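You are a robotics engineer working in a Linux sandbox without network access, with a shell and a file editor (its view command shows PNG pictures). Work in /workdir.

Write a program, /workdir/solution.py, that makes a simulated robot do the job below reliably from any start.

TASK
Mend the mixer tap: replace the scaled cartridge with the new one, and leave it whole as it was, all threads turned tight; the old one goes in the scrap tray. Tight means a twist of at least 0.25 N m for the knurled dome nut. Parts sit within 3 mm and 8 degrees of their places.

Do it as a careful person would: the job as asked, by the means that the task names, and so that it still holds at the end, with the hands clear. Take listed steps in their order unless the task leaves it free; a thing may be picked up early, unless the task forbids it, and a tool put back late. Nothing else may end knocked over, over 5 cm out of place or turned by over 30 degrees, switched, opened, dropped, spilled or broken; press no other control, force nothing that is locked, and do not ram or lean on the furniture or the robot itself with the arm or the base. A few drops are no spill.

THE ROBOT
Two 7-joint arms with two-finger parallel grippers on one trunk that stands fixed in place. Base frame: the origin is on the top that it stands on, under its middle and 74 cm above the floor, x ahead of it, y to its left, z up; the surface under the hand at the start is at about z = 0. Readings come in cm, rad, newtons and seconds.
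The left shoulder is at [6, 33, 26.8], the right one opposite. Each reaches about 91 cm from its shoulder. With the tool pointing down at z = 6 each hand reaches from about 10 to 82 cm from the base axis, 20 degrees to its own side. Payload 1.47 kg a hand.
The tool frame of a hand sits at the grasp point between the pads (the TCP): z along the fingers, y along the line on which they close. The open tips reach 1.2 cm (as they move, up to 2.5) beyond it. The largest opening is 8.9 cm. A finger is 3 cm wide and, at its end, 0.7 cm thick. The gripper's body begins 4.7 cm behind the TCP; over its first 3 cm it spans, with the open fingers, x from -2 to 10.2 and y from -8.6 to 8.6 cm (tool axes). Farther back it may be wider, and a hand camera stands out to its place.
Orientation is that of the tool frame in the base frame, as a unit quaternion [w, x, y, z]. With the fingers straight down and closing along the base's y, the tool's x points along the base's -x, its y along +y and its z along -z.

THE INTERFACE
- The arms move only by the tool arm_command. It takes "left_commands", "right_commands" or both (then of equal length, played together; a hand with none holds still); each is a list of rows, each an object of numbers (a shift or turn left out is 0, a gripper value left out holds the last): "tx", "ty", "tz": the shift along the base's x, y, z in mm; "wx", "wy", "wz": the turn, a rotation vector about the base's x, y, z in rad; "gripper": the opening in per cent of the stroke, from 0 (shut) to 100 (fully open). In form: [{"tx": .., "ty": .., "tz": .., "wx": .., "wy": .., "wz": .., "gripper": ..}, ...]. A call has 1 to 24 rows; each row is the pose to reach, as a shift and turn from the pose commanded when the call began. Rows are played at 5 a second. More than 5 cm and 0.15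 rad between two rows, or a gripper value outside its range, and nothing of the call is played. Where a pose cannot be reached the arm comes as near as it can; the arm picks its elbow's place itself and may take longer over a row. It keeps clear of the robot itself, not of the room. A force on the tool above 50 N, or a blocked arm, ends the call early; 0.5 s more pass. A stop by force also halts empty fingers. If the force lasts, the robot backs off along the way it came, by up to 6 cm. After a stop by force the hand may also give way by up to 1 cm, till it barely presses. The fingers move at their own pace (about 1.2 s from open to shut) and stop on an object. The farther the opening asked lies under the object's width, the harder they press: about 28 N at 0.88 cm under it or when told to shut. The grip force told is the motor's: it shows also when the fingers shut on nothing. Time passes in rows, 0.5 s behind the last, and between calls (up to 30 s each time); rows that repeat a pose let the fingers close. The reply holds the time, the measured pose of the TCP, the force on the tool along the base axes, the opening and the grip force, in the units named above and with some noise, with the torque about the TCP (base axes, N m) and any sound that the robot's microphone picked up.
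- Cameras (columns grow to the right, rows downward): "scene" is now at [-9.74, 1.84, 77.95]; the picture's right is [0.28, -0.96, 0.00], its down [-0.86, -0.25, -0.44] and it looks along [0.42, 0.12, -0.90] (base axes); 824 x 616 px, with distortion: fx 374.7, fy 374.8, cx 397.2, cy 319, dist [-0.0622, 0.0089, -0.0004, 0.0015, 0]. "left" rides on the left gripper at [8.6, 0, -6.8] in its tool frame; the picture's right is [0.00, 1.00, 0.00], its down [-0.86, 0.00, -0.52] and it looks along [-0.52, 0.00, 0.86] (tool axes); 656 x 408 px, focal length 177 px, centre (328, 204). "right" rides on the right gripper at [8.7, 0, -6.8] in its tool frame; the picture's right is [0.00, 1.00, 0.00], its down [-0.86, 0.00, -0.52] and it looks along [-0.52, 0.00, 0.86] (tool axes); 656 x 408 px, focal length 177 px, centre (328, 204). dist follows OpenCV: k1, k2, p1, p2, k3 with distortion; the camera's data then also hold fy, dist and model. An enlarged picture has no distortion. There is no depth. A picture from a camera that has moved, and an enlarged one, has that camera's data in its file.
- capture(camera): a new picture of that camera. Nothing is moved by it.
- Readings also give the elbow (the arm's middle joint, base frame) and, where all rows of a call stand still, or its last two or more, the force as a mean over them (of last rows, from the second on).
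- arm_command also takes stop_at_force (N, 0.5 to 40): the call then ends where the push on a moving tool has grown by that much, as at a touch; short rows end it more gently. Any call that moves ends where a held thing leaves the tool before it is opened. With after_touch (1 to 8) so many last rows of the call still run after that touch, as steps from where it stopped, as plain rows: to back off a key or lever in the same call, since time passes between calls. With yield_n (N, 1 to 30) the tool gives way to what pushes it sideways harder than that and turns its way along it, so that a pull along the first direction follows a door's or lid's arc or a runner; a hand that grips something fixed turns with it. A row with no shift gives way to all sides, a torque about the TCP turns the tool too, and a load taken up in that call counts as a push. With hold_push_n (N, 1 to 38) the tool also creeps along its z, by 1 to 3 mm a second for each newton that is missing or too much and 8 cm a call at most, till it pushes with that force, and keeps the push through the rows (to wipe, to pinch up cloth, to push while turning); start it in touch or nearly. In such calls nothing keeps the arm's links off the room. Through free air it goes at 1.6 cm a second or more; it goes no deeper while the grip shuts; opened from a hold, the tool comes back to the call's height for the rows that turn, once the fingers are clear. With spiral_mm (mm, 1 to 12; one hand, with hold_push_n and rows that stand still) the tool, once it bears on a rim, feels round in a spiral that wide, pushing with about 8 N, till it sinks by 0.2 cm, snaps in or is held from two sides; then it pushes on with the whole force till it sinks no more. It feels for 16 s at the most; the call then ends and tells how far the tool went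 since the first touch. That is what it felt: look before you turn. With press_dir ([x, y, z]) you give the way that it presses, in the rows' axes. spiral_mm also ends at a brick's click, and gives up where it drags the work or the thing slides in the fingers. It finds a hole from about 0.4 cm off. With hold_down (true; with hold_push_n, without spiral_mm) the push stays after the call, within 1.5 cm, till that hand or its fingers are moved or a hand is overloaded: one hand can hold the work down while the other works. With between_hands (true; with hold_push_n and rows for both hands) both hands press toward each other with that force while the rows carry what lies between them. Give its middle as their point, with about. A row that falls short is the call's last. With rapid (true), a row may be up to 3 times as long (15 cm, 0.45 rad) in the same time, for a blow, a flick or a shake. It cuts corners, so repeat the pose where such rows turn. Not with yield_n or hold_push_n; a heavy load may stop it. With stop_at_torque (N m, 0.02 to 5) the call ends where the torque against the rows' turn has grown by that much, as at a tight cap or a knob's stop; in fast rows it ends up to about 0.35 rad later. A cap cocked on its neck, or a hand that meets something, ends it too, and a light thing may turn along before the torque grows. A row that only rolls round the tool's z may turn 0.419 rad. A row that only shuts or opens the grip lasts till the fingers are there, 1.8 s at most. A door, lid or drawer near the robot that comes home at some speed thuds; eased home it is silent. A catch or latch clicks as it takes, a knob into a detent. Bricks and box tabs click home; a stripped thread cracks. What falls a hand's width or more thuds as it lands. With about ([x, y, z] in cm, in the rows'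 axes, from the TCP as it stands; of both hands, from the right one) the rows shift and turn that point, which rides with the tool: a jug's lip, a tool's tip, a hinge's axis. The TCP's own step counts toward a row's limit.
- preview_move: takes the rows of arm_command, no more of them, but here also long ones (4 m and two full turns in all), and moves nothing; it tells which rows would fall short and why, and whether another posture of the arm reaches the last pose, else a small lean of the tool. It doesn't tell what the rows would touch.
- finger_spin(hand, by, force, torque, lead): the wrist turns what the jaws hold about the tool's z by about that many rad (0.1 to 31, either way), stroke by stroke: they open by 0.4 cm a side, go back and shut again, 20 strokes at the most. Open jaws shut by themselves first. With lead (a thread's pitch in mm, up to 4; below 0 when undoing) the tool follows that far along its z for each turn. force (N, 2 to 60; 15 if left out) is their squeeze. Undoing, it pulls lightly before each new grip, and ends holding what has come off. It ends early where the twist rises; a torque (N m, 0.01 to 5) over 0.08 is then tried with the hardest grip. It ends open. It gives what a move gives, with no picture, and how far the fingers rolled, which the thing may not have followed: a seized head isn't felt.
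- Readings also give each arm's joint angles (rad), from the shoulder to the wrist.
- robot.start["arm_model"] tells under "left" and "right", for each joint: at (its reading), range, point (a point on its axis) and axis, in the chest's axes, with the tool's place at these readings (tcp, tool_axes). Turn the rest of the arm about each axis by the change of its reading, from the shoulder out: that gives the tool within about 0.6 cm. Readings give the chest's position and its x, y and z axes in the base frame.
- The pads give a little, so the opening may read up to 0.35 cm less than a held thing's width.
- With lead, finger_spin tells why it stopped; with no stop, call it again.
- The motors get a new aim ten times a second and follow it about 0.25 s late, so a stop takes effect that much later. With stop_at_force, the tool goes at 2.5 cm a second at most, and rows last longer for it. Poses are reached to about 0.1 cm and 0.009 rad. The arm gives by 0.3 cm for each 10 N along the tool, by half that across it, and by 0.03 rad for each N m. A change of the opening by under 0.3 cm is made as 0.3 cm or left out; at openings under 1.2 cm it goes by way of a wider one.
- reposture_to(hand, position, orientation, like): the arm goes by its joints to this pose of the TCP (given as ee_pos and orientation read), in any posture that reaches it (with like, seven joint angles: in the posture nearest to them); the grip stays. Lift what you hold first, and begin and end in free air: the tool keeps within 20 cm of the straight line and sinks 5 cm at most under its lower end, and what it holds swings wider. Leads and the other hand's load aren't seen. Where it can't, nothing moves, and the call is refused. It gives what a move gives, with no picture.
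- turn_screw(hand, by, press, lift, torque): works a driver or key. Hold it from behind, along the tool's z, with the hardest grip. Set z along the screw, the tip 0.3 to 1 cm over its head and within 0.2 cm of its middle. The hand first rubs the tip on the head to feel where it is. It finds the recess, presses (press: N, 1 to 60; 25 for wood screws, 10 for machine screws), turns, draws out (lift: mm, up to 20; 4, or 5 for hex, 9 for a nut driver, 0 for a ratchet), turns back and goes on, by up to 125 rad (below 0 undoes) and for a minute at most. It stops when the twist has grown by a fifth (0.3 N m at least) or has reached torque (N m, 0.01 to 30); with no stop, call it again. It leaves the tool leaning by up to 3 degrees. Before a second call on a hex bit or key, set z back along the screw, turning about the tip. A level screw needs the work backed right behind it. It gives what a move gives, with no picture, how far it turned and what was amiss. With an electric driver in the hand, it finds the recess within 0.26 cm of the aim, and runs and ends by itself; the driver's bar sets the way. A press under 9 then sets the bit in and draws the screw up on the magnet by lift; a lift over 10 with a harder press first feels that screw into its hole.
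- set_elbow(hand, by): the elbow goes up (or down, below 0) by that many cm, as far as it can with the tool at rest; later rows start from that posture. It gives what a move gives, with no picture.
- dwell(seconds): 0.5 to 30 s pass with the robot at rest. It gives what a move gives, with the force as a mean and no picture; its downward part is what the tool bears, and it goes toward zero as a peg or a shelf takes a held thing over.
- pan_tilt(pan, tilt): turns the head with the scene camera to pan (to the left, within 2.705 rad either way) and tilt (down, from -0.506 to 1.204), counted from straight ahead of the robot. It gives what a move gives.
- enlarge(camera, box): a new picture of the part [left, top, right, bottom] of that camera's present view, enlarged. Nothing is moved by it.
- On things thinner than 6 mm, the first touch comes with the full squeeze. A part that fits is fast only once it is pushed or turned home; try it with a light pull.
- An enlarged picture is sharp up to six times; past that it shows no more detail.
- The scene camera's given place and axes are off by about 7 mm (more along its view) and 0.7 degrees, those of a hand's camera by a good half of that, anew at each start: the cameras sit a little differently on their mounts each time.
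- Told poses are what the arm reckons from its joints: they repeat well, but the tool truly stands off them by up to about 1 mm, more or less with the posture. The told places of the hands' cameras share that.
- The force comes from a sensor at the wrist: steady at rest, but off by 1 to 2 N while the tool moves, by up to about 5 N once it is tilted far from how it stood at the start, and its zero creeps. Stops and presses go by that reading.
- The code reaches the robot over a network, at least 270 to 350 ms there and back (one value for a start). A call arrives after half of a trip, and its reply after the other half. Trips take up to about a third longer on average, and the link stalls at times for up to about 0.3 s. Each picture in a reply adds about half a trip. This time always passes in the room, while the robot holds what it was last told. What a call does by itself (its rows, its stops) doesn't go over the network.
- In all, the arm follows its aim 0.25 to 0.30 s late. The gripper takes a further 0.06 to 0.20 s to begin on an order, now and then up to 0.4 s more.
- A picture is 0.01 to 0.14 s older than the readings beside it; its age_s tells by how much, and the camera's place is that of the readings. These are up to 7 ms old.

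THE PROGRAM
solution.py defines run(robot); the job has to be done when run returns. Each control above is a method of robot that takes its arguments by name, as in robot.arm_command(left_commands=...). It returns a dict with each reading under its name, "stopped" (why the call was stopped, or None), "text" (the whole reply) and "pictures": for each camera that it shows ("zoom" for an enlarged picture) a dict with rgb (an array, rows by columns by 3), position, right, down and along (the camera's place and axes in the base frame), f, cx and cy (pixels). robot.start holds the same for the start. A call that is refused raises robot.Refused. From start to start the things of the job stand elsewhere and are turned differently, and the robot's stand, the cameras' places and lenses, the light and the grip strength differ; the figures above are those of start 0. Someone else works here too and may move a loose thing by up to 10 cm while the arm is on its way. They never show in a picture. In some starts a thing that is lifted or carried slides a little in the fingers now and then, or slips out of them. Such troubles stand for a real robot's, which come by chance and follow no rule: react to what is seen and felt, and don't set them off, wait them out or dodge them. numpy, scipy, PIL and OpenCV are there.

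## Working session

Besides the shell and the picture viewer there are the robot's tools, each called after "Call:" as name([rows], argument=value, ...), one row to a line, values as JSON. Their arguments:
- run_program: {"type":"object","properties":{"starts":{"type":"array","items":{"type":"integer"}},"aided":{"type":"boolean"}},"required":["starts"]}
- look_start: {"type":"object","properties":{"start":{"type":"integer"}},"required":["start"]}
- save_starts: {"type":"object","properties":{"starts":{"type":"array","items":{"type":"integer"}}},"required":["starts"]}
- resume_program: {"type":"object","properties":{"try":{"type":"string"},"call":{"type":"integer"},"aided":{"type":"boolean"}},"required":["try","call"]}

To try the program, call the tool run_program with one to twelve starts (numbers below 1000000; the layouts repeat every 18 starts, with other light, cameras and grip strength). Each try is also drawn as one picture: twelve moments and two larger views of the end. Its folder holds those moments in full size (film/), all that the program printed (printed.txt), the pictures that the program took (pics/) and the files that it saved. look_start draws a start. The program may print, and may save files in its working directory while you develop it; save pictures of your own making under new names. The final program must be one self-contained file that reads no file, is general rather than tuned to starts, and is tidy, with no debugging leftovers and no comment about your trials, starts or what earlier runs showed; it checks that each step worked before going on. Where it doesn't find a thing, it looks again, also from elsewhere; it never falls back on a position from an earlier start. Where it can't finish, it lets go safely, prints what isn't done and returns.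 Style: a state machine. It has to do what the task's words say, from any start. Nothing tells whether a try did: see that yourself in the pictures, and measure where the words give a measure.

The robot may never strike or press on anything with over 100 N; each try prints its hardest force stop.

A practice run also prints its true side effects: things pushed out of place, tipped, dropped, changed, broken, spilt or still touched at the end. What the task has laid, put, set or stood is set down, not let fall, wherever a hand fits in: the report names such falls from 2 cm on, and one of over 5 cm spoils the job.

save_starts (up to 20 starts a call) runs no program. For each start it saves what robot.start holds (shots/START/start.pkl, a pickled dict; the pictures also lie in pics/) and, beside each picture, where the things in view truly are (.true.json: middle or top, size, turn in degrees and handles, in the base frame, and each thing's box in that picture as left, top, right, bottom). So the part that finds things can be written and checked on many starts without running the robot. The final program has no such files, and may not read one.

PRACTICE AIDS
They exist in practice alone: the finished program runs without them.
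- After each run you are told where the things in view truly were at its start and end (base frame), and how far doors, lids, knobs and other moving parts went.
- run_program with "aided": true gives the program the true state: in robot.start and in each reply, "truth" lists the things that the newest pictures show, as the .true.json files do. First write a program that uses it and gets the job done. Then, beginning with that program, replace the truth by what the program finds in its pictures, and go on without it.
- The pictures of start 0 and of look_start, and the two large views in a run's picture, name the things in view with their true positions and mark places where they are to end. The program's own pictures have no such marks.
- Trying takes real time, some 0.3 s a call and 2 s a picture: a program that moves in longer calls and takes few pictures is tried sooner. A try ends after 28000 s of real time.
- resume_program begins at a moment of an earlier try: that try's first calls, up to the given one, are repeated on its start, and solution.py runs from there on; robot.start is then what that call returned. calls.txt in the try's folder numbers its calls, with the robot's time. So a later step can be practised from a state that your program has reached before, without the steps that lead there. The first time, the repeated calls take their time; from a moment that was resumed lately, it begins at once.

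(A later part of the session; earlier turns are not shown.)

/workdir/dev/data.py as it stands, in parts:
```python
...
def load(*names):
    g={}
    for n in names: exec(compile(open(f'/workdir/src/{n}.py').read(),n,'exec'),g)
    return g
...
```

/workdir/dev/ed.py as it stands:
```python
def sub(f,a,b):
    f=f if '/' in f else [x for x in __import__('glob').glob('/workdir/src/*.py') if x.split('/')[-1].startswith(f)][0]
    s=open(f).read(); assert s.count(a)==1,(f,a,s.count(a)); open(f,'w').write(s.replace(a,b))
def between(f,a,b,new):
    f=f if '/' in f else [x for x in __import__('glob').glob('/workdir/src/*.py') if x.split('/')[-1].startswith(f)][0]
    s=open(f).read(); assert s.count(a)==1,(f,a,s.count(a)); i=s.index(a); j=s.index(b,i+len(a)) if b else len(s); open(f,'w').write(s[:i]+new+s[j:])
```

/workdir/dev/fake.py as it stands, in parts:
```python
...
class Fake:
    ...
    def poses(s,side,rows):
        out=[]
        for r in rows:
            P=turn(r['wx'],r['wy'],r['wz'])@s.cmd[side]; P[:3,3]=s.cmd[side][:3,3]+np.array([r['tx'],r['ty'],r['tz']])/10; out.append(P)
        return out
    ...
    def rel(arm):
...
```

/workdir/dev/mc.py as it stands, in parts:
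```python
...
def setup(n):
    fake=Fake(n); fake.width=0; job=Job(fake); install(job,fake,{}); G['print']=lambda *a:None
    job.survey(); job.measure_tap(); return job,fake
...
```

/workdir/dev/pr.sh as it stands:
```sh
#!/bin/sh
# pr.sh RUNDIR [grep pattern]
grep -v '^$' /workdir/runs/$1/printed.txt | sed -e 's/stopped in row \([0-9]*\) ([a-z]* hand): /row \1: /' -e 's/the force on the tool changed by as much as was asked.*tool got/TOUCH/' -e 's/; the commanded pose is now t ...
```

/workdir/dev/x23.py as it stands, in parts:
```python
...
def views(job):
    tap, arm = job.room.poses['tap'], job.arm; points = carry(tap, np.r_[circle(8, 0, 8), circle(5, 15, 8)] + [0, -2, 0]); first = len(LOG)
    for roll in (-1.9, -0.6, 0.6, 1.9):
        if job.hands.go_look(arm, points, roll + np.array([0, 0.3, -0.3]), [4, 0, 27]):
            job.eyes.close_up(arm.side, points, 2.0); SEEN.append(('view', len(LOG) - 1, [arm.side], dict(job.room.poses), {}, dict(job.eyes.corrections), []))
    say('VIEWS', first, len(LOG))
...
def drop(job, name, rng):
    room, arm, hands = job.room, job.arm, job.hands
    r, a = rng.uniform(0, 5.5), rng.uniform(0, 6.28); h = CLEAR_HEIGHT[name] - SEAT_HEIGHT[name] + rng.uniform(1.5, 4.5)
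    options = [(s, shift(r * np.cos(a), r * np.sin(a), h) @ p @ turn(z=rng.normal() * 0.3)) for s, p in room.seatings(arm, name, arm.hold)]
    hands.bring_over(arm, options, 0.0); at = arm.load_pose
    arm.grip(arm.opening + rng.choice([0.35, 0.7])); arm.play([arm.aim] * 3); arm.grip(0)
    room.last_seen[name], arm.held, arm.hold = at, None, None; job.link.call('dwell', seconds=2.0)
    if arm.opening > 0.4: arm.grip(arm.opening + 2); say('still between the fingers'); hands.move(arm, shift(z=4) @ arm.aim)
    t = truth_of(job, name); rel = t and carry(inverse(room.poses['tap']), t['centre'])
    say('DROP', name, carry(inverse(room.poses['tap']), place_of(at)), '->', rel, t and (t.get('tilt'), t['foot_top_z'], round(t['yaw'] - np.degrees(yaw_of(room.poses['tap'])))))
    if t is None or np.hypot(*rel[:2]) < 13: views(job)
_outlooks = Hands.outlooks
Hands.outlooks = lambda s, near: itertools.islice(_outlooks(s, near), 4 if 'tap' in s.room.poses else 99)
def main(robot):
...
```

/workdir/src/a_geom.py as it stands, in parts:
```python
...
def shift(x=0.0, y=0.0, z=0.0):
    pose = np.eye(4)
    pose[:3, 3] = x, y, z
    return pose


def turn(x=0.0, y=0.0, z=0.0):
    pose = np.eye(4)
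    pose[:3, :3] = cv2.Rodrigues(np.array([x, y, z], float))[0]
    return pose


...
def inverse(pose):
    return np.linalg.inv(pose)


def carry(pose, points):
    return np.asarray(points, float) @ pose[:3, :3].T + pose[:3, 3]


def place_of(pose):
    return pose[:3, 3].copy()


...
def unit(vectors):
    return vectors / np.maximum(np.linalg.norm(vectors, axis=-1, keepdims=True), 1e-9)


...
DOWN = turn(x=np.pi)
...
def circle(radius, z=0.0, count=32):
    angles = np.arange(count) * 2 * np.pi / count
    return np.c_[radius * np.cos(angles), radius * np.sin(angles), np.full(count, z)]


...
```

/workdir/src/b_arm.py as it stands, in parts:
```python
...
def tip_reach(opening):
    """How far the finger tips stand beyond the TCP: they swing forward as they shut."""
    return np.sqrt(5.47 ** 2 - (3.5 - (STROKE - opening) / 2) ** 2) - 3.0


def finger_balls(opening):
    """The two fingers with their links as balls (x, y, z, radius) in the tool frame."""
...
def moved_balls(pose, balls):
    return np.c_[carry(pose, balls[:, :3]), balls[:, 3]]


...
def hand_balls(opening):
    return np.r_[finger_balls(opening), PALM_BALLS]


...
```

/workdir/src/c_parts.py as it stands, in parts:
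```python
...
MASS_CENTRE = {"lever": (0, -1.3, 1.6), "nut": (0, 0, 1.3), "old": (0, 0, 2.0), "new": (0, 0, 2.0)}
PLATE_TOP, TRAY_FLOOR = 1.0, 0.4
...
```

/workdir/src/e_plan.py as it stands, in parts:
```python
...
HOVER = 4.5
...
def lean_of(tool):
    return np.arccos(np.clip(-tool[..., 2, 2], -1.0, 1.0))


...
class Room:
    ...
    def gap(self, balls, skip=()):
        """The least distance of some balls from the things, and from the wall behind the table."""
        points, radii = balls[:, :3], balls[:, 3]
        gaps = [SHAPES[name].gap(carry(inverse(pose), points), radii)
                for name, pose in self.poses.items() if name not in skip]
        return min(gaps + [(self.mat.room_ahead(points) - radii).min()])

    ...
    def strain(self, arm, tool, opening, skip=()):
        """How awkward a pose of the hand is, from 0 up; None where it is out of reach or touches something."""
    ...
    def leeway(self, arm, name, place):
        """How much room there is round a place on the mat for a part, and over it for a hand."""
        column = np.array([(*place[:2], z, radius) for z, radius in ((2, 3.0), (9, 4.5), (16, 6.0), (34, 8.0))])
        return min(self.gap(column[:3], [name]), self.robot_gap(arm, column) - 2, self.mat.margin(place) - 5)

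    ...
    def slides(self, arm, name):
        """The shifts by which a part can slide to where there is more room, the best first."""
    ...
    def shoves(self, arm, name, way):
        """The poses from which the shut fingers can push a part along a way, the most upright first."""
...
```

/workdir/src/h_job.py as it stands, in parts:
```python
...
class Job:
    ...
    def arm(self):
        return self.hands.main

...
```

```bash
cd /workdir/dev
python - <<'E'
from ed import *
between('e_plan','    def shoves(self, arm, name, way):',None,'''    def shoves(self, arm, name, way):
        """The poses from which the shut fingers can push a part along a way, the most upright first."""
        centre, fingers = carry(self.poses[name], MASS_CENTRE[name]), finger_balls(0)
        leans = np.vstack([np.zeros(3)] + [circle(lean, count=8) for lean in (0.4, 0.75, 1.05)])
        heights = {max(level + 0.4, centre[2] - 1.3) for level in (0, PLATE_TOP)}
        for lean, roll, height in itertools.product(leans, np.radians([90, -90, 0, 180]), sorted(heights)):
            tool = turn(*lean) @ turn(z=np.arctan2(way[1], way[0]) + roll) @ DOWN @ shift(z=-tip_reach(0))
            hand = moved_balls(tool, hand_balls(0))
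            tool = shift(*centre[:2], height - (hand[:, 2] - hand[:, 3]).min()) @ tool
            starts = (shift(*-back * unit(way)) @ tool for back in np.arange(1.5, 9, 0.5))
            start = next((each for each in starts if self.gap(moved_balls(each, fingers)) > 0.4), None)
            if start is not None and self.strain(arm, start @ shift(z=-HOVER), 0) is not None and all(
                    self.strain(arm, shift(*share * way) @ start, 0, [name]) is not None for share in (1, 0.7, 0.35, 0)):
                yield start
''')
E
cat > mc3.py <<'E'
from mc import *
for name,n,xy in (('new',2,(1.3,-10.9)),('new',4,(5,-7.2)),('new',9,(-.5,-10)),('nut',3,(2.5,-6)),('lever',14,(3.5,4.1)),('new',11,(-.7,-9.1))):
    r=[r for r in pickle.load(open(f'mc_{name}.pkl','rb')) if r[0]==n and np.allclose(r[5][:2],xy,atol=.11)][0]
    job,fake=setup(n); room=job.room
    for k in ('lever','nut','old'): room.poses.pop(k)
    room.poses[name]=P=r[-1]; I=inverse(room.poses['tap'])
    print(name,n,xy,'axis',(I@P)[:3,2].round(1),'shoulder',carry(I,job.arm.shoulder)[:2].round(0),'leaflet',carry(I,place_of(room.poses['leaflet']))[:2].round(0),'leeway',round(room.leeway(job.arm,name,carry(P,MASS_CENTRE[name])),1))
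    for w in room.slides(job.arm,name)[:30]:
        st=next(room.shoves(job.arm,name,w),None); print('  ',(I[:3,:3]@w)[:2].round(0),None if st is None else round(np.degrees(lean_of(st))),end=';')
    print()
E
time python mc3.py
```

```text
new 2 (1.3, -10.9) axis [0.6 0.8 0. ] shoulder [-12. -48.] leaflet [ 32. -12.] leeway -2.9
   [10.  0.] 43;   [ 9. -5.] None;   [8. 0.] 43;   [ 4. -6.] None;   [ 5. -9.] None;   [ 6. -4.] None;   [-0. -8.] None;   [-0. -5.] None;   [5. 0.] 43;   [-3. -4.] None;   [ 3. -4.] None;   [6. 4.] None;   [4. 2.] None;   [ 4. -3.] None;   [9. 5.] None;   [-4. -6.] None;   [ -0. -10.] None;   [-4.  2.] None;   [-4. -2.] None;   [-0. -2.] None;   [-9.  5.] None;
new 4 (5, -7.2) axis [0.2 1.  0. ] shoulder [-27. -12.] leaflet [20.  3.] leeway -1.2
   [ 2. -1.] None;   [ 5. -1.] None;   [5. 1.] None;
new 9 (-0.5, -10) axis [ 0.2 -1.   0. ] shoulder [-27.  12.] leaflet [32.  8.] leeway -2.9
   [10. -3.] None;   [-7. -2.] None;   [  3. -10.] None;   [ 7. -2.] None;   [ 7. -7.] None;   [-5. -1.] None;   [-10.  -3.] None;   [-5. -5.] None;   [-2. -7.] None;   [ 2. -7.] None;   [ 5. -5.] None;   [-4. -4.] None;   [ 5. -1.] None;
nut 3 (2.5, -6) axis [-0. -0. -1.] shoulder [-17. -48.] leaflet [ 30. -10.] leeway -2.9
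   [10.  0.] None;   [ 9. -5.] None;   [ 5. -9.] None;   [9. 5.] None;   [ 6. -4.] None;   [ 4. -6.] None;   [8. 0.] None;   [-9. -5.] None;   [ 4. -3.] None;   [ 3. -4.] None;   [6. 4.] None;   [ -0. -10.] None;   [ 2. -1.] None;   [2. 0.] None;   [2. 1.] None;   [5. 0.] None;   [4. 2.] None;   [3. 4.] None;   [1. 2.] None;   [ 1. -2.] None;   [-6. -4.] None;   [4. 6.] None;   [-8.  0.] None;   [5. 9.] None;   [-10.   0.] None;   [-5. -9.] None;
lever 14 (3.5, 4.1) axis [-0.   0.1 -1. ] shoulder [-27.   2.] leaflet [ 21. -11.] leeway -2.1
   [-3. 10.] None;   [-2.  7.] None;   [2. 7.] None;   [-7.  7.] None;   [ 3. 10.] None;   [-5.  5.] None;
new 11 (-0.7, -9.1) axis [0.9 0.5 0. ] shoulder [-27.  12.] leaflet [27.  5.] leeway -2.9
   [-10.  -3.] None;   [-7. -2.] None;   [-7. -7.] None;   [-10.   3.] None;   [ -3. -10.] None;   [-5. -5.] None;   [-5. -1.] None;   [10. -3.] None;   [-2. -7.] None;   [-5.  1.] None;   [-4. -4.] None;   [ 7. -2.] None;   [-7.  2.] None;   [7. 2.] None;   [-2.  1.] None;   [-2. -1.] None;   [ 2. -7.] 60;   [ 5. -5.] None;   [-2.  2.] 60;   [-2. -2.] None;   [-1. -5.] None;   [ 1. -5.] 60;   [10.  3.] None;
real	1m15.214s
user	1m16.054s
sys	0m0.116s
```

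```bash
cd /workdir/dev
python - <<'E'
from ed import *
sub('/workdir/dev/x23.py',"    if t is None or np.hypot(*rel[:2]) < 13: views(job)\n","    if t is None or t['centre'][2] < -5: raise RuntimeError('off the table or hidden')\n" )
sub('/workdir/dev/x23.py',"4 if 'tap' in s.room.poses else 99","9 if 'tap' in s.room.poses else 99")
sub('/workdir/dev/x23.py',"if t is None or t['centre'][2] < -5:","if t is not None and t['centre'][2] < -5:")
E
python fuzz.py topple 0 6 | cut -c1-300; ./build.sh dev/hooks.py dev/x22.py; wc -l ../solution.py
```

```text
1 L1 FAIL [(('scrap_old', 'old'), 'tilt', 90, 'tap', array([ 1.8, -9.6]), 'foot', 29.0, 'leaf', 14.4)] gap 6.0 sim 271 cpu 198 puts 2 sw 0.66 short 0 [('the scaled cartridge slipped out of the fingers.', 1), ('the scaled cartridge lies where no hand can get at it.', 6), ('putting the scaled cartridg
topple 5 of 6
2354 ../solution.py
```

Call:
run_program(starts=[7,2,16,11,5,12], aided=true)

```text
start 7: the program ran to its end; ended at 625 s after 396 calls; force stops 0; side effects: none; picture: runs/032_start7/film.png
truly, at the start (base frame, cm): new cartridge middle [18.0, 14.4, 3.3], turned 73.0 degrees; knurled dome nut middle [33.9, 22.6, 10.9], turned -45.0 degrees; tap lever middle [31.5, 20.2, 14.1], turned -45.0 degrees; scrap top [23.7, -0.5, 0.4], turned 160.0 degrees; scrap tray middle [23.7, -0.5, 1.5], turned 160.0 degrees; leaflet middle [56.4, 12.6, 13.3], turned -118.0 degrees
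truly, at the end (base frame, cm): new cartridge middle [46.1, 49.0, 3.3], turned 112.0 degrees; knurled dome nut middle [36.0, 43.0, 1.3], turned -16.0 degrees; tap lever middle [46.1, 34.9, 1.7], turned 93.0 degrees; scaled cartridge middle [33.9, 22.6, 11.0], turned -45.0 degrees; scrap top [23.7, -0.5, 0.4], turned 160.0 degrees; leaflet middle [56.4, 12.6, 13.3], turned -118.0 degrees
62]   seek lever merit 0.63
[374 t583]   examine lever left merit 0.83 at [37.55 58.63 -0.03] yaw 110 tilt 0 | err [-0.15 -0.03 -0.04] 1deg truetilt 0
[380 t591]   examine lever left merit 0.92 at [37.55 58.69 -0.01] yaw 109 tilt 0 | err [-0.14  0.03 -0.01] 0deg truetilt 0
[383 t598]  left took lever lean 0 roll -0.3 w 3.81 square True
[384 t599] ERECTED lever
[384 t599]   park lever stance 0
[390 t606]   load lever seen True at [42.61 34.84  7.45] yaw 93 tilt 0 | err [-0.09 -0.01 -0.05] -0deg truetilt 0
[393 t612]     arm_command left stopped: stopped in row 7 (left hand): the force on the tool changed by as much as was asked; the commanded pose now lies on the row's line, as far along as the tool got [] p [42.59, 34.8, 2.77] F [-0.3, 0.1, 1.6] w 3.81
[393 t612]   lowered lever to [42.6  34.83  0.  ] left -0.07
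[396 t614]   examine lever left merit 0.93 at [42.57 34.86 -0.1 ] yaw 93 tilt 0 | err [-0.14  0.11 -0.11] -0deg truetilt 0
[396 t614] == withdraw cpu 54
[397 t625] END cpu 54

start 2: the program ran to its end; ended at 898 s after 532 calls; force stops 0; side effects: none; picture: runs/032_start2/film.png
truly, at the start (base frame, cm): new cartridge middle [11.0, 1.2, 3.3], turned 122.0 degrees; knurled dome nut middle [18.0, 15.0, 10.9], turned 0.0 degrees; tap lever middle [18.0, 11.5, 14.1], turned 0.0 degrees; scrap top [18.8, -15.9, 0.4], turned -118.0 degrees; leaflet middle [49.8, 3.4, 13.3], turned -103.0 degrees; scrap tray middle [18.8, -15.9, 1.5], turned -118.0 degrees
truly, at the end (base frame, cm): new cartridge middle [11.0, 1.2, 3.3], turned 122.0 degrees; knurled dome nut middle [29.9, -1.1, 1.3], turned -93.0 degrees; tap lever middle [34.0, 15.0, 1.7], turned -30.0 degrees; scaled cartridge middle [18.0, 15.0, 11.0], turned 0.0 degrees; scrap top [18.8, -15.9, 0.4], turned -118.0 degrees
lt 0
Traceback (most recent call last):
  File "solution.py", line 2309, in run
    try: main(robot)
         ~~~~^^^^^^^
  File "solution.py", line 2350, in main
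    topple(job, kind, rng)
    ~~~~~~^^^^^^^^^^^^^^^^
  File "solution.py", line 2328, in topple
    if not hands.take(arm, name, rate): say('cannot topple', kind); return
           ~~~~~~~~~~^^^^^^^^^^^^^^^^^
  File "solution.py", line 1742, in take
    self.find(name, arm)
    ~~~~~~~~~^^^^^^^^^^^
  File "solution.py", line 1705, in find
    room.poses[name] = sighting.pose if sighting.merit > CREDIBLE else self.search(name, expected)
                                                                       ~~~~~~~~~~~^^^^^^^^^^^^^^^^
  File "solution.py", line 1693, in search
    return self.hunt(name, near)
           ~~~~~~~~~^^^^^^^^^^^^
  File "solution.py", line 1688, in hunt
    raise Impasse(f"the {NAMES[name]} is nowhere to be seen")
<run_path>.Impasse: the new cartridge is nowhere to be seen

[533 t898] END cpu 90

start 16: the program ran to its end; ended at 891 s after 560 calls; force stops 0; side effects: none; picture: runs/032_start16/film.png
truly, at the start (base frame, cm): new cartridge middle [3.1, 14.3, 3.3], turned 132.0 degrees; knurled dome nut middle [26.9, 15.6, 10.9], turned -45.0 degrees; tap lever middle [24.4, 13.1, 14.1], turned -45.0 degrees; scrap top [12.5, -4.6, 0.4], turned -130.0 degrees; leaflet middle [52.8, 0.1, 13.3], turned -150.0 degrees; scrap tray middle [12.5, -4.6, 1.5], turned -130.0 degrees
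truly, at the end (base frame, cm): new cartridge middle [34.0, 5.1, 3.3], turned 144.0 degrees; knurled dome nut middle [24.0, -10.9, 1.3], turned -27.0 degrees; tap lever middle [44.2, 13.1, 1.7], turned 110.0 degrees; scaled cartridge middle [26.9, 15.6, 11.0], turned -45.0 degrees; scrap top [12.5, -4.6, 0.4], turned -130.0 degrees; scrap tray middle [12.5, -4.6, 1.5], turned -130.0 degrees; leaflet middle [52.8, 0.1, 13.3], turned -150.0 degrees
t [ 24.05 -10.99   0.09] yaw -30 tilt 0 | err [-0.04 -0.08  0.08] -0deg truetilt 0
[540 t856] cannot topple nut back
[540 t856] == take_stock cpu 100
[545 t860]   examine nut right merit 0.86 at [ 24.07 -11.02   0.1 ] yaw -30 tilt 0 | err [-0.02 -0.11  0.08] 0deg truetilt 0
[548 t866]  right took nut lean 0 roll 0.4 w 5.28 square True
[549 t868] ERECTED nut
[549 t868]   park nut stance 0
[554 t872]   load nut seen True at [ 24.   -10.98   7.45] yaw -24 tilt 0 | err [-0.01 -0.08  0.04] 0deg truetilt 0
[557 t877]     arm_command right stopped: stopped in row 6 (right hand): the force on the tool changed by as much as was asked; the commanded pose now lies on the row's line, as far along as the tool got [] p [23.98, -10.98, 2.66] F [-0.3, -0.3, 1.1] w 5.28
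[557 t877]   lowered nut to [ 24. -11.   0.] left 0.08
[560 t880]   examine nut right merit 0.85 at [ 24.04 -10.96   0.1 ] yaw -30 tilt 0 | err [ 0.04 -0.05  0.08] -0deg truetilt 0
[560 t880] == withdraw cpu 101
[561 t891] END cpu 101

start 11: the program ran to its end; ended at 968 s after 577 calls; force stops 0; side effects: none; picture: runs/032_start11/film.png
truly, at the start (base frame, cm): new cartridge middle [48.5, -52.0, 3.3], turned -138.0 degrees; knurled dome nut middle [34.0, -22.6, 10.9], turned 45.0 degrees; tap lever middle [36.4, -25.1, 14.1], turned 45.0 degrees; scrap top [55.0, -33.9, 0.4], turned -28.0 degrees; leaflet middle [49.9, -0.1, 13.3], turned -47.0 degrees; scrap tray middle [55.0, -33.9, 1.5], turned -28.0 degrees
truly, at the end (base frame, cm): new cartridge middle [48.1, -49.0, 3.3], turned 69.0 degrees; knurled dome nut middle [36.1, -45.0, 1.3], turned -6.0 degrees; tap lever middle [24.2, -8.9, 1.7], turned 84.0 degrees; scaled cartridge middle [34.0, -22.6, 11.0], turned 45.0 degrees; scrap top [55.0, -33.9, 0.4], turned -28.0 degrees; scrap tray middle [55.0, -33.9, 1.5], turned -28.0 degrees; leaflet middle [49.9, -0.1, 13.3], turned -47.0 degrees
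   seek new merit 0.41
[558 t929]   examine new right merit 0.72 at [ 48.38 -49.88   0.01] yaw -171 tilt 0 | err [0.17 0.02 0.  ] 0deg truetilt 0
[562 t936]   examine new right merit 0.81 at [ 48.26 -49.92   0.01] yaw -172 tilt 0 | err [ 0.06 -0.02  0.  ] -1deg truetilt 0
[565 t942]  right took new lean 0 roll -1.1 w 0.99 square True
[566 t944] ERECTED new
[566 t944]   park new stance 0
[571 t949]   load new seen True at [ 47.74 -49.04   7.57] yaw -111 tilt 3 | err [-0.01 -0.09 -0.02] -1deg truetilt 0
[574 t955]     arm_command right stopped: stopped in row 6 (right hand): the force on the tool changed by as much as was asked; the commanded pose now lies on the row's line, as far along as the tool got [] p [47.83, -48.89, 7.03] F [0.0, 0.1, 0.2] w 0.99
[574 t955]   lowered new to [ 48. -49.   0.] left 0.12
[577 t958]   examine new right merit 0.73 at [ 48.15 -48.94  -0.01] yaw -112 tilt 0 | err [ 0.05  0.06 -0.01] -1deg truetilt 0
[577 t958] == withdraw cpu 129
[578 t968] END cpu 129

start 5: the program ran to its end; ended at 93 s after 58 calls; force stops 0; side effects: mx lever is still touched; picture: runs/032_start5/film.png
truly, at the start (base frame, cm): new cartridge middle [29.5, -32.1, 3.3], turned -7.0 degrees; knurled dome nut middle [23.0, -15.0, 10.9], turned 0.0 degrees; tap lever middle [23.0, -18.5, 14.1], turned 0.0 degrees; scrap top [17.2, -47.9, 0.4], turned -92.0 degrees; leaflet middle [50.8, -11.6, 13.3], turned -102.0 degrees; scrap tray middle [17.2, -47.9, 1.5], turned -92.0 degrees
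truly, at the end (base frame, cm): new cartridge middle [29.5, -32.1, 3.3], turned -7.0 degrees; knurled dome nut middle [23.0, -15.0, 10.9], turned 0.0 degrees; tap lever middle [23.9, 3.0, 1.7], turned -27.0 degrees; scaled cartridge middle [23.0, -15.0, 11.0], turned 0.0 degrees; leaflet middle [50.8, -11.6, 13.3], turned -102.0 degrees
w lies on the row's line, as far along as the tool got [] p [25.52, 6.05, 4.08] F [0.2, 0.2, 0.4] w 3.81
[59 t93]   lowered lever to [25.52  6.05  0.  ] left 1.26
Traceback (most recent call last):
  File "solution.py", line 2309, in run
    try: main(robot)
         ~~~~^^^^^^^
  File "solution.py", line 2344, in main
    job = Job(robot); job.survey(); job.measure_tap(); job.remove_lever()
                                                       ~~~~~~~~~~~~~~~~^^
  File "solution.py", line 2276, in new
    r = old(s, *a, **k)
  File "solution.py", line 2126, in remove_lever
    self.hands.park(self.arm)
    ~~~~~~~~~~~~~~~^^^^^^^^^^
  File "solution.py", line 2276, in new
    r = old(s, *a, **k)
  File "solution.py", line 1822, in park
    self.set_down(arm, placed)
    ~~~~~~~~~~~~~^^^^^^^^^^^^^
  File "solution.py", line 1806, in set_down
    raise Setback(f"something is in the way of the {NAMES[name]}")
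<run_path>.Setback: something is in the way of the lever

[59 t93] END cpu 15

start 12: the program ran to its end; ended at 1233 s after 810 calls; force stops 0; side effects: none; picture: runs/032_start12/film.png
truly, at the start (base frame, cm): new cartridge middle [27.8, -19.1, 3.3], turned 55.0 degrees; knurled dome nut middle [23.0, -5.0, 10.9], turned 0.0 degrees; tap lever middle [23.0, -8.5, 14.1], turned 0.0 degrees; scrap top [20.8, -38.7, 0.4], turned -105.0 degrees; leaflet middle [49.8, 0.8, 13.3], turned -92.0 degrees; scrap tray middle [20.8, -38.7, 1.5], turned -105.0 degrees
truly, at the end (base frame, cm): new cartridge middle [27.8, -19.1, 3.3], turned 55.0 degrees; knurled dome nut middle [19.9, 11.0, 1.3], turned -56.0 degrees; tap lever middle [26.0, 9.4, 1.0], turned -31.0 degrees; scaled cartridge middle [23.0, -5.0, 11.0], turned 0.0 degrees; scrap top [20.8, -38.7, 0.4], turned -105.0 degrees; scrap tray middle [20.8, -38.7, 1.5], turned -105.0 degrees
 0
Traceback (most recent call last):
  File "solution.py", line 2309, in run
    try: main(robot)
         ~~~~^^^^^^^
  File "solution.py", line 2350, in main
    topple(job, kind, rng)
    ~~~~~~^^^^^^^^^^^^^^^^
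  File "solution.py", line 2328, in topple
    if not hands.take(arm, name, rate): say('cannot topple', kind); return
           ~~~~~~~~~~^^^^^^^^^^^^^^^^^
  File "solution.py", line 1742, in take
    self.find(name, arm)
    ~~~~~~~~~^^^^^^^^^^^
  File "solution.py", line 1705, in find
    room.poses[name] = sighting.pose if sighting.merit > CREDIBLE else self.search(name, expected)
                                                                       ~~~~~~~~~~~^^^^^^^^^^^^^^^^
  File "solution.py", line 1693, in search
    return self.hunt(name, near)
           ~~~~~~~~~^^^^^^^^^^^^
  File "solution.py", line 1688, in hunt
    raise Impasse(f"the {NAMES[name]} is nowhere to be seen")
<run_path>.Impasse: the new cartridge is nowhere to be seen

[811 t1233] END cpu 127
```

```bash
cd /workdir/dev; for r in 7 11 16; do echo "#### $r"; ./pr.sh 032_start$r 'TOPPLED|ERECTED|FAILED|Setback|cannot|park|took|look_round' | sed -e 's/| err/err/' | cut -c1-150; done
```

```text
#### 7
[51 t81]  left took lever lean 0 roll 1.1 w 3.81 square True
[53 t85]   park lever stance 0
[74 t112]  left took lever lean 0 roll 0.5 w 3.81 square True
[82 t124] TOPPLED lever side2 at [45.6  39.94  4.68] yaw -51 tilt 66 err [-4.    3.95  2.96] 6deg truetilt 0 BAD
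[105 t163]  left took lever lean 23 roll 0.2 w 3.81 square True
[106 t164] ERECTED lever
[106 t164]   park lever stance 0
[118 t177] cannot topple lever back
[127 t189]  left took lever lean 0 roll 0.5 w 3.81 square True
[128 t191] ERECTED lever
[128 t191]   park lever stance 0
[147 t216]  left took nut lean 0 roll 0.1 w 5.27 square True
[195 t308]   park nut stance 0
[207 t325] cannot topple nut back
[215 t336]  left took nut lean 0 roll -0.1 w 5.27 square True
[216 t337] ERECTED nut
[216 t337]   park nut stance 0
[240 t369]  left took new lean 15 roll 0.5 w 0.99 square False
[253 t395] TOPPLED new side at [52.51 49.1   2.21] yaw -128 tilt 75 err [32.04 36.61  0.54] -21deg truetilt 0 BAD
[279 t437]  left took new lean 22 roll 1.8 w 0.99 square False
[280 t438]   park new stance 3
[306 t486]  left took new lean 0 roll 1.6 w 0.99 square True
[307 t487] ERECTED new
[307 t487]   park new stance 0
[330 t519]  left took lever lean 0 roll 0.7 w 3.75 square True
[339 t536] TOPPLED lever side at [38.48 59.74  4.78] yaw 86 tilt 66 err [-4.03 26.07  3.06] 143deg truetilt 0 BAD
[342 t542] Setback a move was stopped: out of reach
[383 t598]  left took lever lean 0 roll -0.3 w 3.81 square True
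[384 t599] ERECTED lever
[384 t599]   park lever stance 0
#### 11
[48 t77]  right took lever lean 0 roll -1.1 w 3.81 square True
[50 t80]   park lever stance 0
[90 t142]   look_round lever near [24.45 -8.9   1.68] merit 0.68 at [20.59 -8.62  0.  ] yaw 83 tilt 5 err [-0.02 -0.12 -0.16] -1deg truetilt 0
[101 t167]  right took lever lean 0 roll -1.1 w 3.81 square False
[112 t186] TOPPLED lever side2 at [ 32.46 -43.99   4.25] yaw 99 tilt 66 err [ 11.95 -36.22   2.52] 15deg truetilt 0 BAD
[152 t257]  right took lever lean 22 roll 0.0 w 3.81 square True
[153 t258] ERECTED lever
[153 t258]   park lever stance 0
[194 t323]   look_round lever near [24.03 -8.92  1.69] merit 0.67 at [20.59 -8.51 -0.01] yaw 83 tilt 2 err [ 0.04 -0.   -0.09] -1deg truetilt 0
[195 t323] cannot topple lever back
[230 t386]   look_round lever near [24.38 -9.    1.67] merit 0.65 at [20.5  -8.74  0.01] yaw 83 tilt 6 err [-0.01 -0.12 -0.18] -1deg truetilt 0
[240 t410]  right took lever lean 0 roll -1.1 w 3.81 square False
[241 t411]   park lever stance 0
[285 t474]   look_round lever near [24.37 -9.    1.67] merit 0.67 at [20.5  -8.77  0.02] yaw 84 tilt 6 err [-0.01 -0.03 -0.17] -0deg truetilt 0
[294 t497]  right took lever lean 0 roll -1.1 w 3.81 square False
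[295 t499]   park lever stance 0
[314 t523]  right took lever lean 0 roll -1.1 w 3.81 square True
[315 t525] ERECTED lever
[315 t525]   park lever stance 0
[335 t551]  right took lever lean 0 roll -1.4 w 3.77 square True
[344 t568] TOPPLED lever side at [ 30.04 -43.82   4.73] yaw 8 tilt 66 err [  7.81 -38.08   3.01] -76deg truetilt 0 BAD
[371 t617]  right took lever lean 21 roll -0.4 w 3.81 square True
[372 t619] ERECTED lever
[372 t619]   park lever stance 0
[393 t652]  right took nut lean 0 roll -0.1 w 5.27 square True
[441 t749]   park nut stance 0
[454 t770] cannot topple nut back
[462 t781]  right took nut lean 0 roll 0.1 w 5.27 square True
[463 t783] ERECTED nut
[463 t783]   park nut stance 0
[493 t823]  right took new lean 38 roll 2.4 w 0.99 square False
[504 t846] TOPPLED new side at [ 46.23 -56.16   2.18] yaw -176 tilt 75 err [-2.47 -1.04  0.51] -38deg truetilt 0 BAD
[533 t894]  right took new lean 22 roll -1.3 w 0.99 square False
[534 t895]   park new stance 9
[565 t942]  right took new lean 0 roll -1.1 w 0.99 square True
[566 t944] ERECTED new
[566 t944]   park new stance 0
#### 16
[50 t79]  right took lever lean 0 roll -0.4 w 3.79 square True
[52 t82]   park lever stance 0
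[95 t146]  right took new lean 22 roll -1.0 w 1.0 square False
[105 t164] TOPPLED new side at [ 31.81 -33.53   4.14] yaw -145 tilt 75 err [ 20.22 -38.07   2.48] 84deg truetilt 0 BAD
[127 t199]  right took new lean 7 roll 2.1 w 1.0 square False
[128 t200]   park new stance 33
[239 t348]  right took new lean 0 roll -1.3 w 1.0 square True
[240 t350] ERECTED new
[240 t350]   park new stance 0
[262 t380]  right took lever lean 0 roll 0.0 w 3.79 square True
[270 t392] TOPPLED lever side2 at [47.35 14.69  4.77] yaw -39 tilt 66 err [ 0.   -0.06  3.05] 1deg truetilt 0 BAD
[295 t435]  right took lever lean 22 roll -0.8 w 3.79 square True
[296 t436] ERECTED lever
[296 t436]   park lever stance 0
[316 t463]  right took lever lean 0 roll -0.3 w 3.76 square True
[325 t482] TOPPLED lever side at [ 22.79 -20.88   4.66] yaw 96 tilt 66 err [-18.   -31.99   2.94] 136deg truetilt 0 BAD
[352 t526]  right took lever lean 15 roll -0.1 w 3.79 square False
[353 t527]   park lever stance 3
[407 t627]  right took lever lean 0 roll -1.1 w 3.79 square True
[408 t628] ERECTED lever
[408 t628]   park lever stance 0
[420 t641] cannot topple lever back
[460 t715]  right took lever lean 0 roll -1.1 w 3.79 square True
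[461 t717] ERECTED lever
[461 t717]   park lever stance 0
[480 t744]  right took nut lean 0 roll -0.1 w 5.28 square True
[528 t838]   park nut stance 0
[540 t856] cannot topple nut back
[548 t866]  right took nut lean 0 roll 0.4 w 5.28 square True
[549 t868] ERECTED nut
[549 t868]   park nut stance 0
```

```bash
cd /workdir/dev; ./pr.sh 032_start2 'new' | cut -c1-170 | head -30; echo; ./pr.sh 032_start12 'new' | cut -c1-170 | head -12; echo; ./pr.sh 032_start5 | head -40 | tail -24 | cut -c1-170 | head -12
```

```text
[5 t0]   examine new left merit 0.69 at [11.41  0.87  0.  ] yaw 121 tilt 0 | err [ 0.41 -0.33 -0.  ] -1deg truetilt 0 BAD
[6 t0]   examine new left merit 0.69 at [11.42  0.86  0.  ] yaw 121 tilt 0 | err [ 0.41 -0.33 -0.  ] -1deg truetilt 0 BAD
[7 t0]   examine new left merit 0.70 at [11.42  0.86 -0.  ] yaw 122 tilt 0 | err [ 0.42 -0.34 -0.  ] -0deg truetilt 0 BAD
[8 t0]   examine new left merit 0.70 at [11.41  0.85 -0.  ] yaw 121 tilt 0 | err [ 0.41 -0.34 -0.01] -1deg truetilt 0 BAD
[8 t0]   seek new merit 0.70
[64 t97] plan ['lever back', 'nut back', 'lever side', 'new side', 'lever side2']
[346 t563]   examine new right merit 0.02 at [13.65 -0.63  0.  ] yaw -151 tilt 0 | err [ 2.65 -1.83  0.  ] 87deg truetilt 0 BAD
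[349 t563]   seek new merit 0.00
[385 t624]   look_round new near [18.1  15.04  9.6 ] merit 0.00 at [18.08 15.14  7.69] yaw -2 tilt 1 | err [ 7.08 13.89  7.66] 56deg truetilt 0 BAD
[427 t698]   look_round new near [11.5  0.   2. ] merit 0.40 at [11.09  1.19  0.26] yaw 123 tilt 1 | err [0.07 0.06 0.22] 1deg truetilt 0
<run_path>.Impasse: the new cartridge is nowhere to be seen

[5 t0]   examine new right merit 0.78 at [ 28.09 -18.26   0.02] yaw 55 tilt 0 | err [0.29 0.83 0.02] -0deg truetilt 0 BAD
[5 t0]   seek new merit 0.78
[62 t96] plan ['lever side', 'nut back', 'new side', 'lever side2', 'lever back']
[623 t891]   examine new right merit 0.32 at [ 27.83 -19.07  -0.  ] yaw 57 tilt 0 | err [ 0.03  0.03 -0.  ] 2deg truetilt 0
[627 t891]   examine new right merit 0.32 at [ 27.84 -19.07  -0.01] yaw -123 tilt 0 | err [ 0.04  0.03 -0.02] 2deg truetilt 0
[628 t891]   examine new right merit 0.32 at [ 27.83 -19.07  -0.01] yaw 57 tilt 0 | err [ 0.04  0.03 -0.01] 2deg truetilt 0
[629 t891]   examine new right merit 0.33 at [ 27.84 -19.07  -0.02] yaw 58 tilt 0 | err [ 0.04  0.03 -0.02] 3deg truetilt 0
[629 t891]   seek new merit 0.33
[662 t953]   look_round new near [23.04 -5.01  9.6 ] merit 0.00 at [22.99 -5.14  7.69] yaw 180 tilt 2 | err [-4.77 14.06  7.63] -55deg truetilt 0 BAD
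[695 t1014]   look_round new near [ 28. -20.   2.] merit 0.42 at [ 27.81 -19.07   0.15] yaw 53 tilt 1 | err [0.05 0.02 0.13] -2deg truetilt 0
<run_path>.Impasse: the new cartridge is nowhere to be seen

[56 t88]   load lever seen True at [25.54  6.08  7.41] yaw -27 tilt 0 | err [ 0.01 -0.06  0.  ] 0deg truetilt 0
[59 t93]     right stopped: row 2: TOUCH p [25.52, 6.05, 4.08] F [0.2, 0.2, 0.4] w 3.81
[59 t93]   lowered lever to [25.52  6.05  0.  ] left 1.26
Traceback (most recent call last):
  File "solution.py", line 2309, in run
    try: main(robot)
         ~~~~^^^^^^^
  File "solution.py", line 2344, in main
    job = Job(robot); job.survey(); job.measure_tap(); job.remove_lever()
                                                       ~~~~~~~~~~~~~~~~^^
  File "solution.py", line 2276, in new
    r = old(s, *a, **k)
```

```bash
cd /workdir/dev; cat k5.py; cat replay.py | head -40; cat q9.py | head -30
```

```text
# k5.py RUN idx.. : draws the examined sighting at these log indexes
from vis import *
import replay
L=replay.logof(sys.argv[1]); S=pickle.load(open(glob.glob(f'/workdir/runs/{sys.argv[1]}*/seen.pkl')[0],'rb'))
def state(i):
    kind,n,args,poses,held,corr,pics=max((s for s in S if s[1]<i and s[0]!='seek'),key=lambda s:s[1])
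    l,room,eyes=world(replay.unpack(L[0][2])); l.now=[e[2] for e in L[:n] if 'left_ee_pos' in e[2]][-1]
    room.poses=dict(poses); eyes.corrections=dict(corr)
    for a in room.arms: a.held,h=held[a.side]; a.hold=h and Grip(*h)
    for c in CAMERAS: room.mat.add(View(replay.unpack(L[0][2])['pictures'][c]))
    l.call=lambda name,**k: replay.unpack(L[i-1][2])
    l.pictures={c:replay.unpack([e[2] for e in L[:i] if c in e[2]['pictures']][-1])['pictures'][c] for c in CAMERAS}
    return kind,args,room,eyes,list(replay.unpack(L[i-1][2])['pictures'].values())[0]
if __name__=='__main__':
    ims=[]
    for i in map(int,sys.argv[2:]):
        kind,args,room,eyes,pic=state(i)
        if kind=='examine':
            n,c,g=args; s=eyes.examine(n,c,g); v=View(pic,eyes.corrections[c]); print(i,n,c,s.merit,place_of(s.pose))
            ims.append(draw(v,[(n,s.pose)]+[(k,p) for k,p in room.poses.items() if k=='leaflet'],room.hider(n,'leaflet'),text=f'{i} {n} {c} {s.merit:.2f}'))
        else:
            arm=eyes.arms[args[0]]; ok=eyes.measure_load(arm); v=View(pic,eyes.corrections[arm.side]); ims.append(draw(v,[(arm.held,arm.load_pose)],room.hider(arm.held),text=f'{i} load {ok}'))
    sheet(ims,min(3,len(ims)),w=620)
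# replays a logged run through the present sources: replay.py RUN [last call]
import sys,pickle,glob,cv2,numpy as np
def unpack(r): return {**r,'pictures':{k:{**p,'rgb':cv2.imdecode(p['rgb'],1)} for k,p in r['pictures'].items()}}
def logof(run): return pickle.load(open(sorted(glob.glob(f'/workdir/runs/{run}*/log.pkl'))[0],'rb'))
class Stop(BaseException): pass
class Replay:
    class Refused(Exception): pass
    def __init__(s,run,last=10**9): s.log=logof(run); s.start=unpack(s.log[0][2]); s.i=0; s.last=last
    def __getattr__(s,name):
        def f(**a):
            if name=='reposture_to' and s.log[s.i+1][0]!=name: return unpack([e for e in s.log[:s.i+1] if 'left_ee_pos' in e[2]][-1][2])
            s.i+=1
            while s.i<len(s.log) and s.log[s.i][0]=='reposture_to'!=name: s.i+=1
            if s.i<len(s.log)-3 and s.log[s.i][0]!=name:
                for k in (1,2):
                    if s.log[s.i+k][0]==name: s.i+=k; break
                else:
                    if name=='arm_command': s.i-=1; return unpack([e for e in s.log[:s.i+1] if 'left_ee_pos' in e[2]][-1][2])
            if s.i>=min(len(s.log),s.last): raise Stop('end')
            if s.log[s.i][0]!=name: raise Stop(f'call {s.i}: {name} instead of {s.log[s.i][0]}')
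            return unpack(s.log[s.i][2])
        return f
def program(hooks=True):
    g={}
    for f in sorted(glob.glob('/workdir/src/*.py'))+['/workdir/dev/hooks.py']*hooks: exec(compile(open(f).read(),f,'exec'),g)
    return g
def go(g,run,last=10**9):
    r=Replay(run,last)
    if 'note' in g: g['note'](r.start); g['LOG'].clear(); g['LOG'].append(None)
    job=g['Job'](r)
    try: job.run()
    except Stop as e: print('stop:',e)
    return job,r
if __name__=='__main__': go(program(),sys.argv[1],*map(int,sys.argv[2:]))
# q9.py RUN:name[:first] ... : the most detailed pictures of a part after its last drop
from vis import *
import replay,re
TN={'lever':'tap lever','nut':'knurled dome nut','old':'scaled cartridge','new':'new cartridge'}
ims=[]; N=int(sys.argv[1])
for arg in sys.argv[2:]:
    run,name=arg.split(':')[:2]; L=replay.logof(run); first=int(re.findall(r'\[(\d+) t\d+\] DROP',open(f'/workdir/runs/{run}/printed.txt').read())[-1])-2; c=[]
    for i,(n,a,r) in enumerate(L):
        t=[x for x in r.get('truth',[]) if x['name']==TN[name]]
        if i>=first and t and n in('enlarge','capture'):
            v=View(next(iter(replay.unpack(r)['pictures'].values()))); p=np.array(t[0]['centre']); u=v.project(p[None])[0]; s=v.scale(p)
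            if v.shows(u[None],3*s)[0]: c.append((min(s,30),i,a['camera'],v,u,s))
    got=[]
    for _,i,cam,v,u,s in sorted(c,key=lambda x:-x[0]):
        if all(np.linalg.norm(v.eye-e)>6 for e in got) and len(got)<N:
            got.append(v.eye); k=300/(16*s); M=np.array([[k,0,150-k*u[0]],[0,k,150-k*u[1]]]); im=cv2.warpAffine(v.rgb[...,::-1].copy(),M,(300,300),flags=cv2.INTER_CUBIC)
            cv2.putText(im,f'{run[4:]} {i} {cam[0]} {s:.0f}',(3,16),cv2.FONT_HERSHEY_SIMPLEX,0.55,(255,0,255),2); ims.append(im)
    ims+=[np.zeros((300,300,3),np.uint8)]*(N-len(got))
sheet(ims,6 if N in(2,3,6) else N)
```

```bash
cd /workdir/dev; ./pr.sh 032_start11 'examine lever|seek lever' | head -12 | cut -c1-150;  python k5.py 032_start12 5 623; cp m.png m1.png; python k5.py 032_start2 346; cp m.png m2.png; python k5.py 032_start11 66;  python - <<'E'
import cv2,numpy as np
a,b,c=[cv2.imread(f'/workdir/dev/{n}.png') for n in('m1','m2','m')]
cv2.imwrite('/workdir/dev/m.png',np.vstack([a,np.hstack([b,c])]))
E
```

```text
[62 t97]   examine lever right merit 0.37 at [20.73 -8.44  0.03] yaw 84 tilt 0 | err [ 0.01 -0.02  0.03] -0deg truetilt 0
[66 t97]   examine lever right merit 0.17 at [15.79 23.53  0.67] yaw -114 tilt 21 | err [-11.76  33.88  -0.01] 162deg truetilt 0 BAD
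[67 t97]   examine lever left merit 0.47 at [21.06 -8.55  0.  ] yaw 84 tilt 0 | err [ 0.35 -0.11 -0.  ] 0deg truetilt 0 BAD
[68 t97]   examine lever left merit 0.54 at [21.06 -8.54  0.01] yaw 84 tilt 0 | err [ 0.35 -0.1   0.01] 0deg truetilt 0 BAD
[69 t97]   examine lever right merit 0.37 at [20.71 -8.44  0.01] yaw 84 tilt 0 | err [-0.01 -0.02  0.01] -0deg truetilt 0
[69 t97]   seek lever merit 0.54
[74 t116]   examine lever right merit 0.31 at [20.75 -8.37  0.03] yaw 84 tilt 0 | err [0.05 0.07 0.02] -0deg truetilt 0
[98 t160]   examine lever right merit 0.48 at [20.74 -8.46  0.03] yaw 84 tilt 0 | err [ 0.03 -0.04  0.03] -0deg truetilt 0
[124 t199]   examine lever right merit 0.02 at [ 47.6  -37.52   2.71] yaw -29 tilt 175 | err [12.68  9.5   2.62] -99deg truetilt 22 BAD
[125 t199]   examine lever scene merit 0.39 at [ 33.12 -43.     0.72] yaw 70 tilt 22 | err [ 0.19 -0.36  2.61] -0deg truetilt 22 BAD
[126 t199]   examine lever scene merit 0.03 at [ 45.66 -31.65   1.88] yaw -36 tilt 90 | err [10.41  8.81  2.59] -106deg truetilt 22 BAD
[127 t199]   examine lever scene merit 0.01 at [ 45.83 -32.84   0.73] yaw 49 tilt 22 | err [12.17  8.41  2.61] -21deg truetilt 22 BAD
5 new right 0.7841329 [ 28.09 -18.26   0.02]
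623 new right 0.32276836 [ 27.83 -19.07  -0.  ]
346 new right 0.015165343 [13.65 -0.63  0.  ]
66 lever right 0.17480057 [15.79 23.53  0.67]
```

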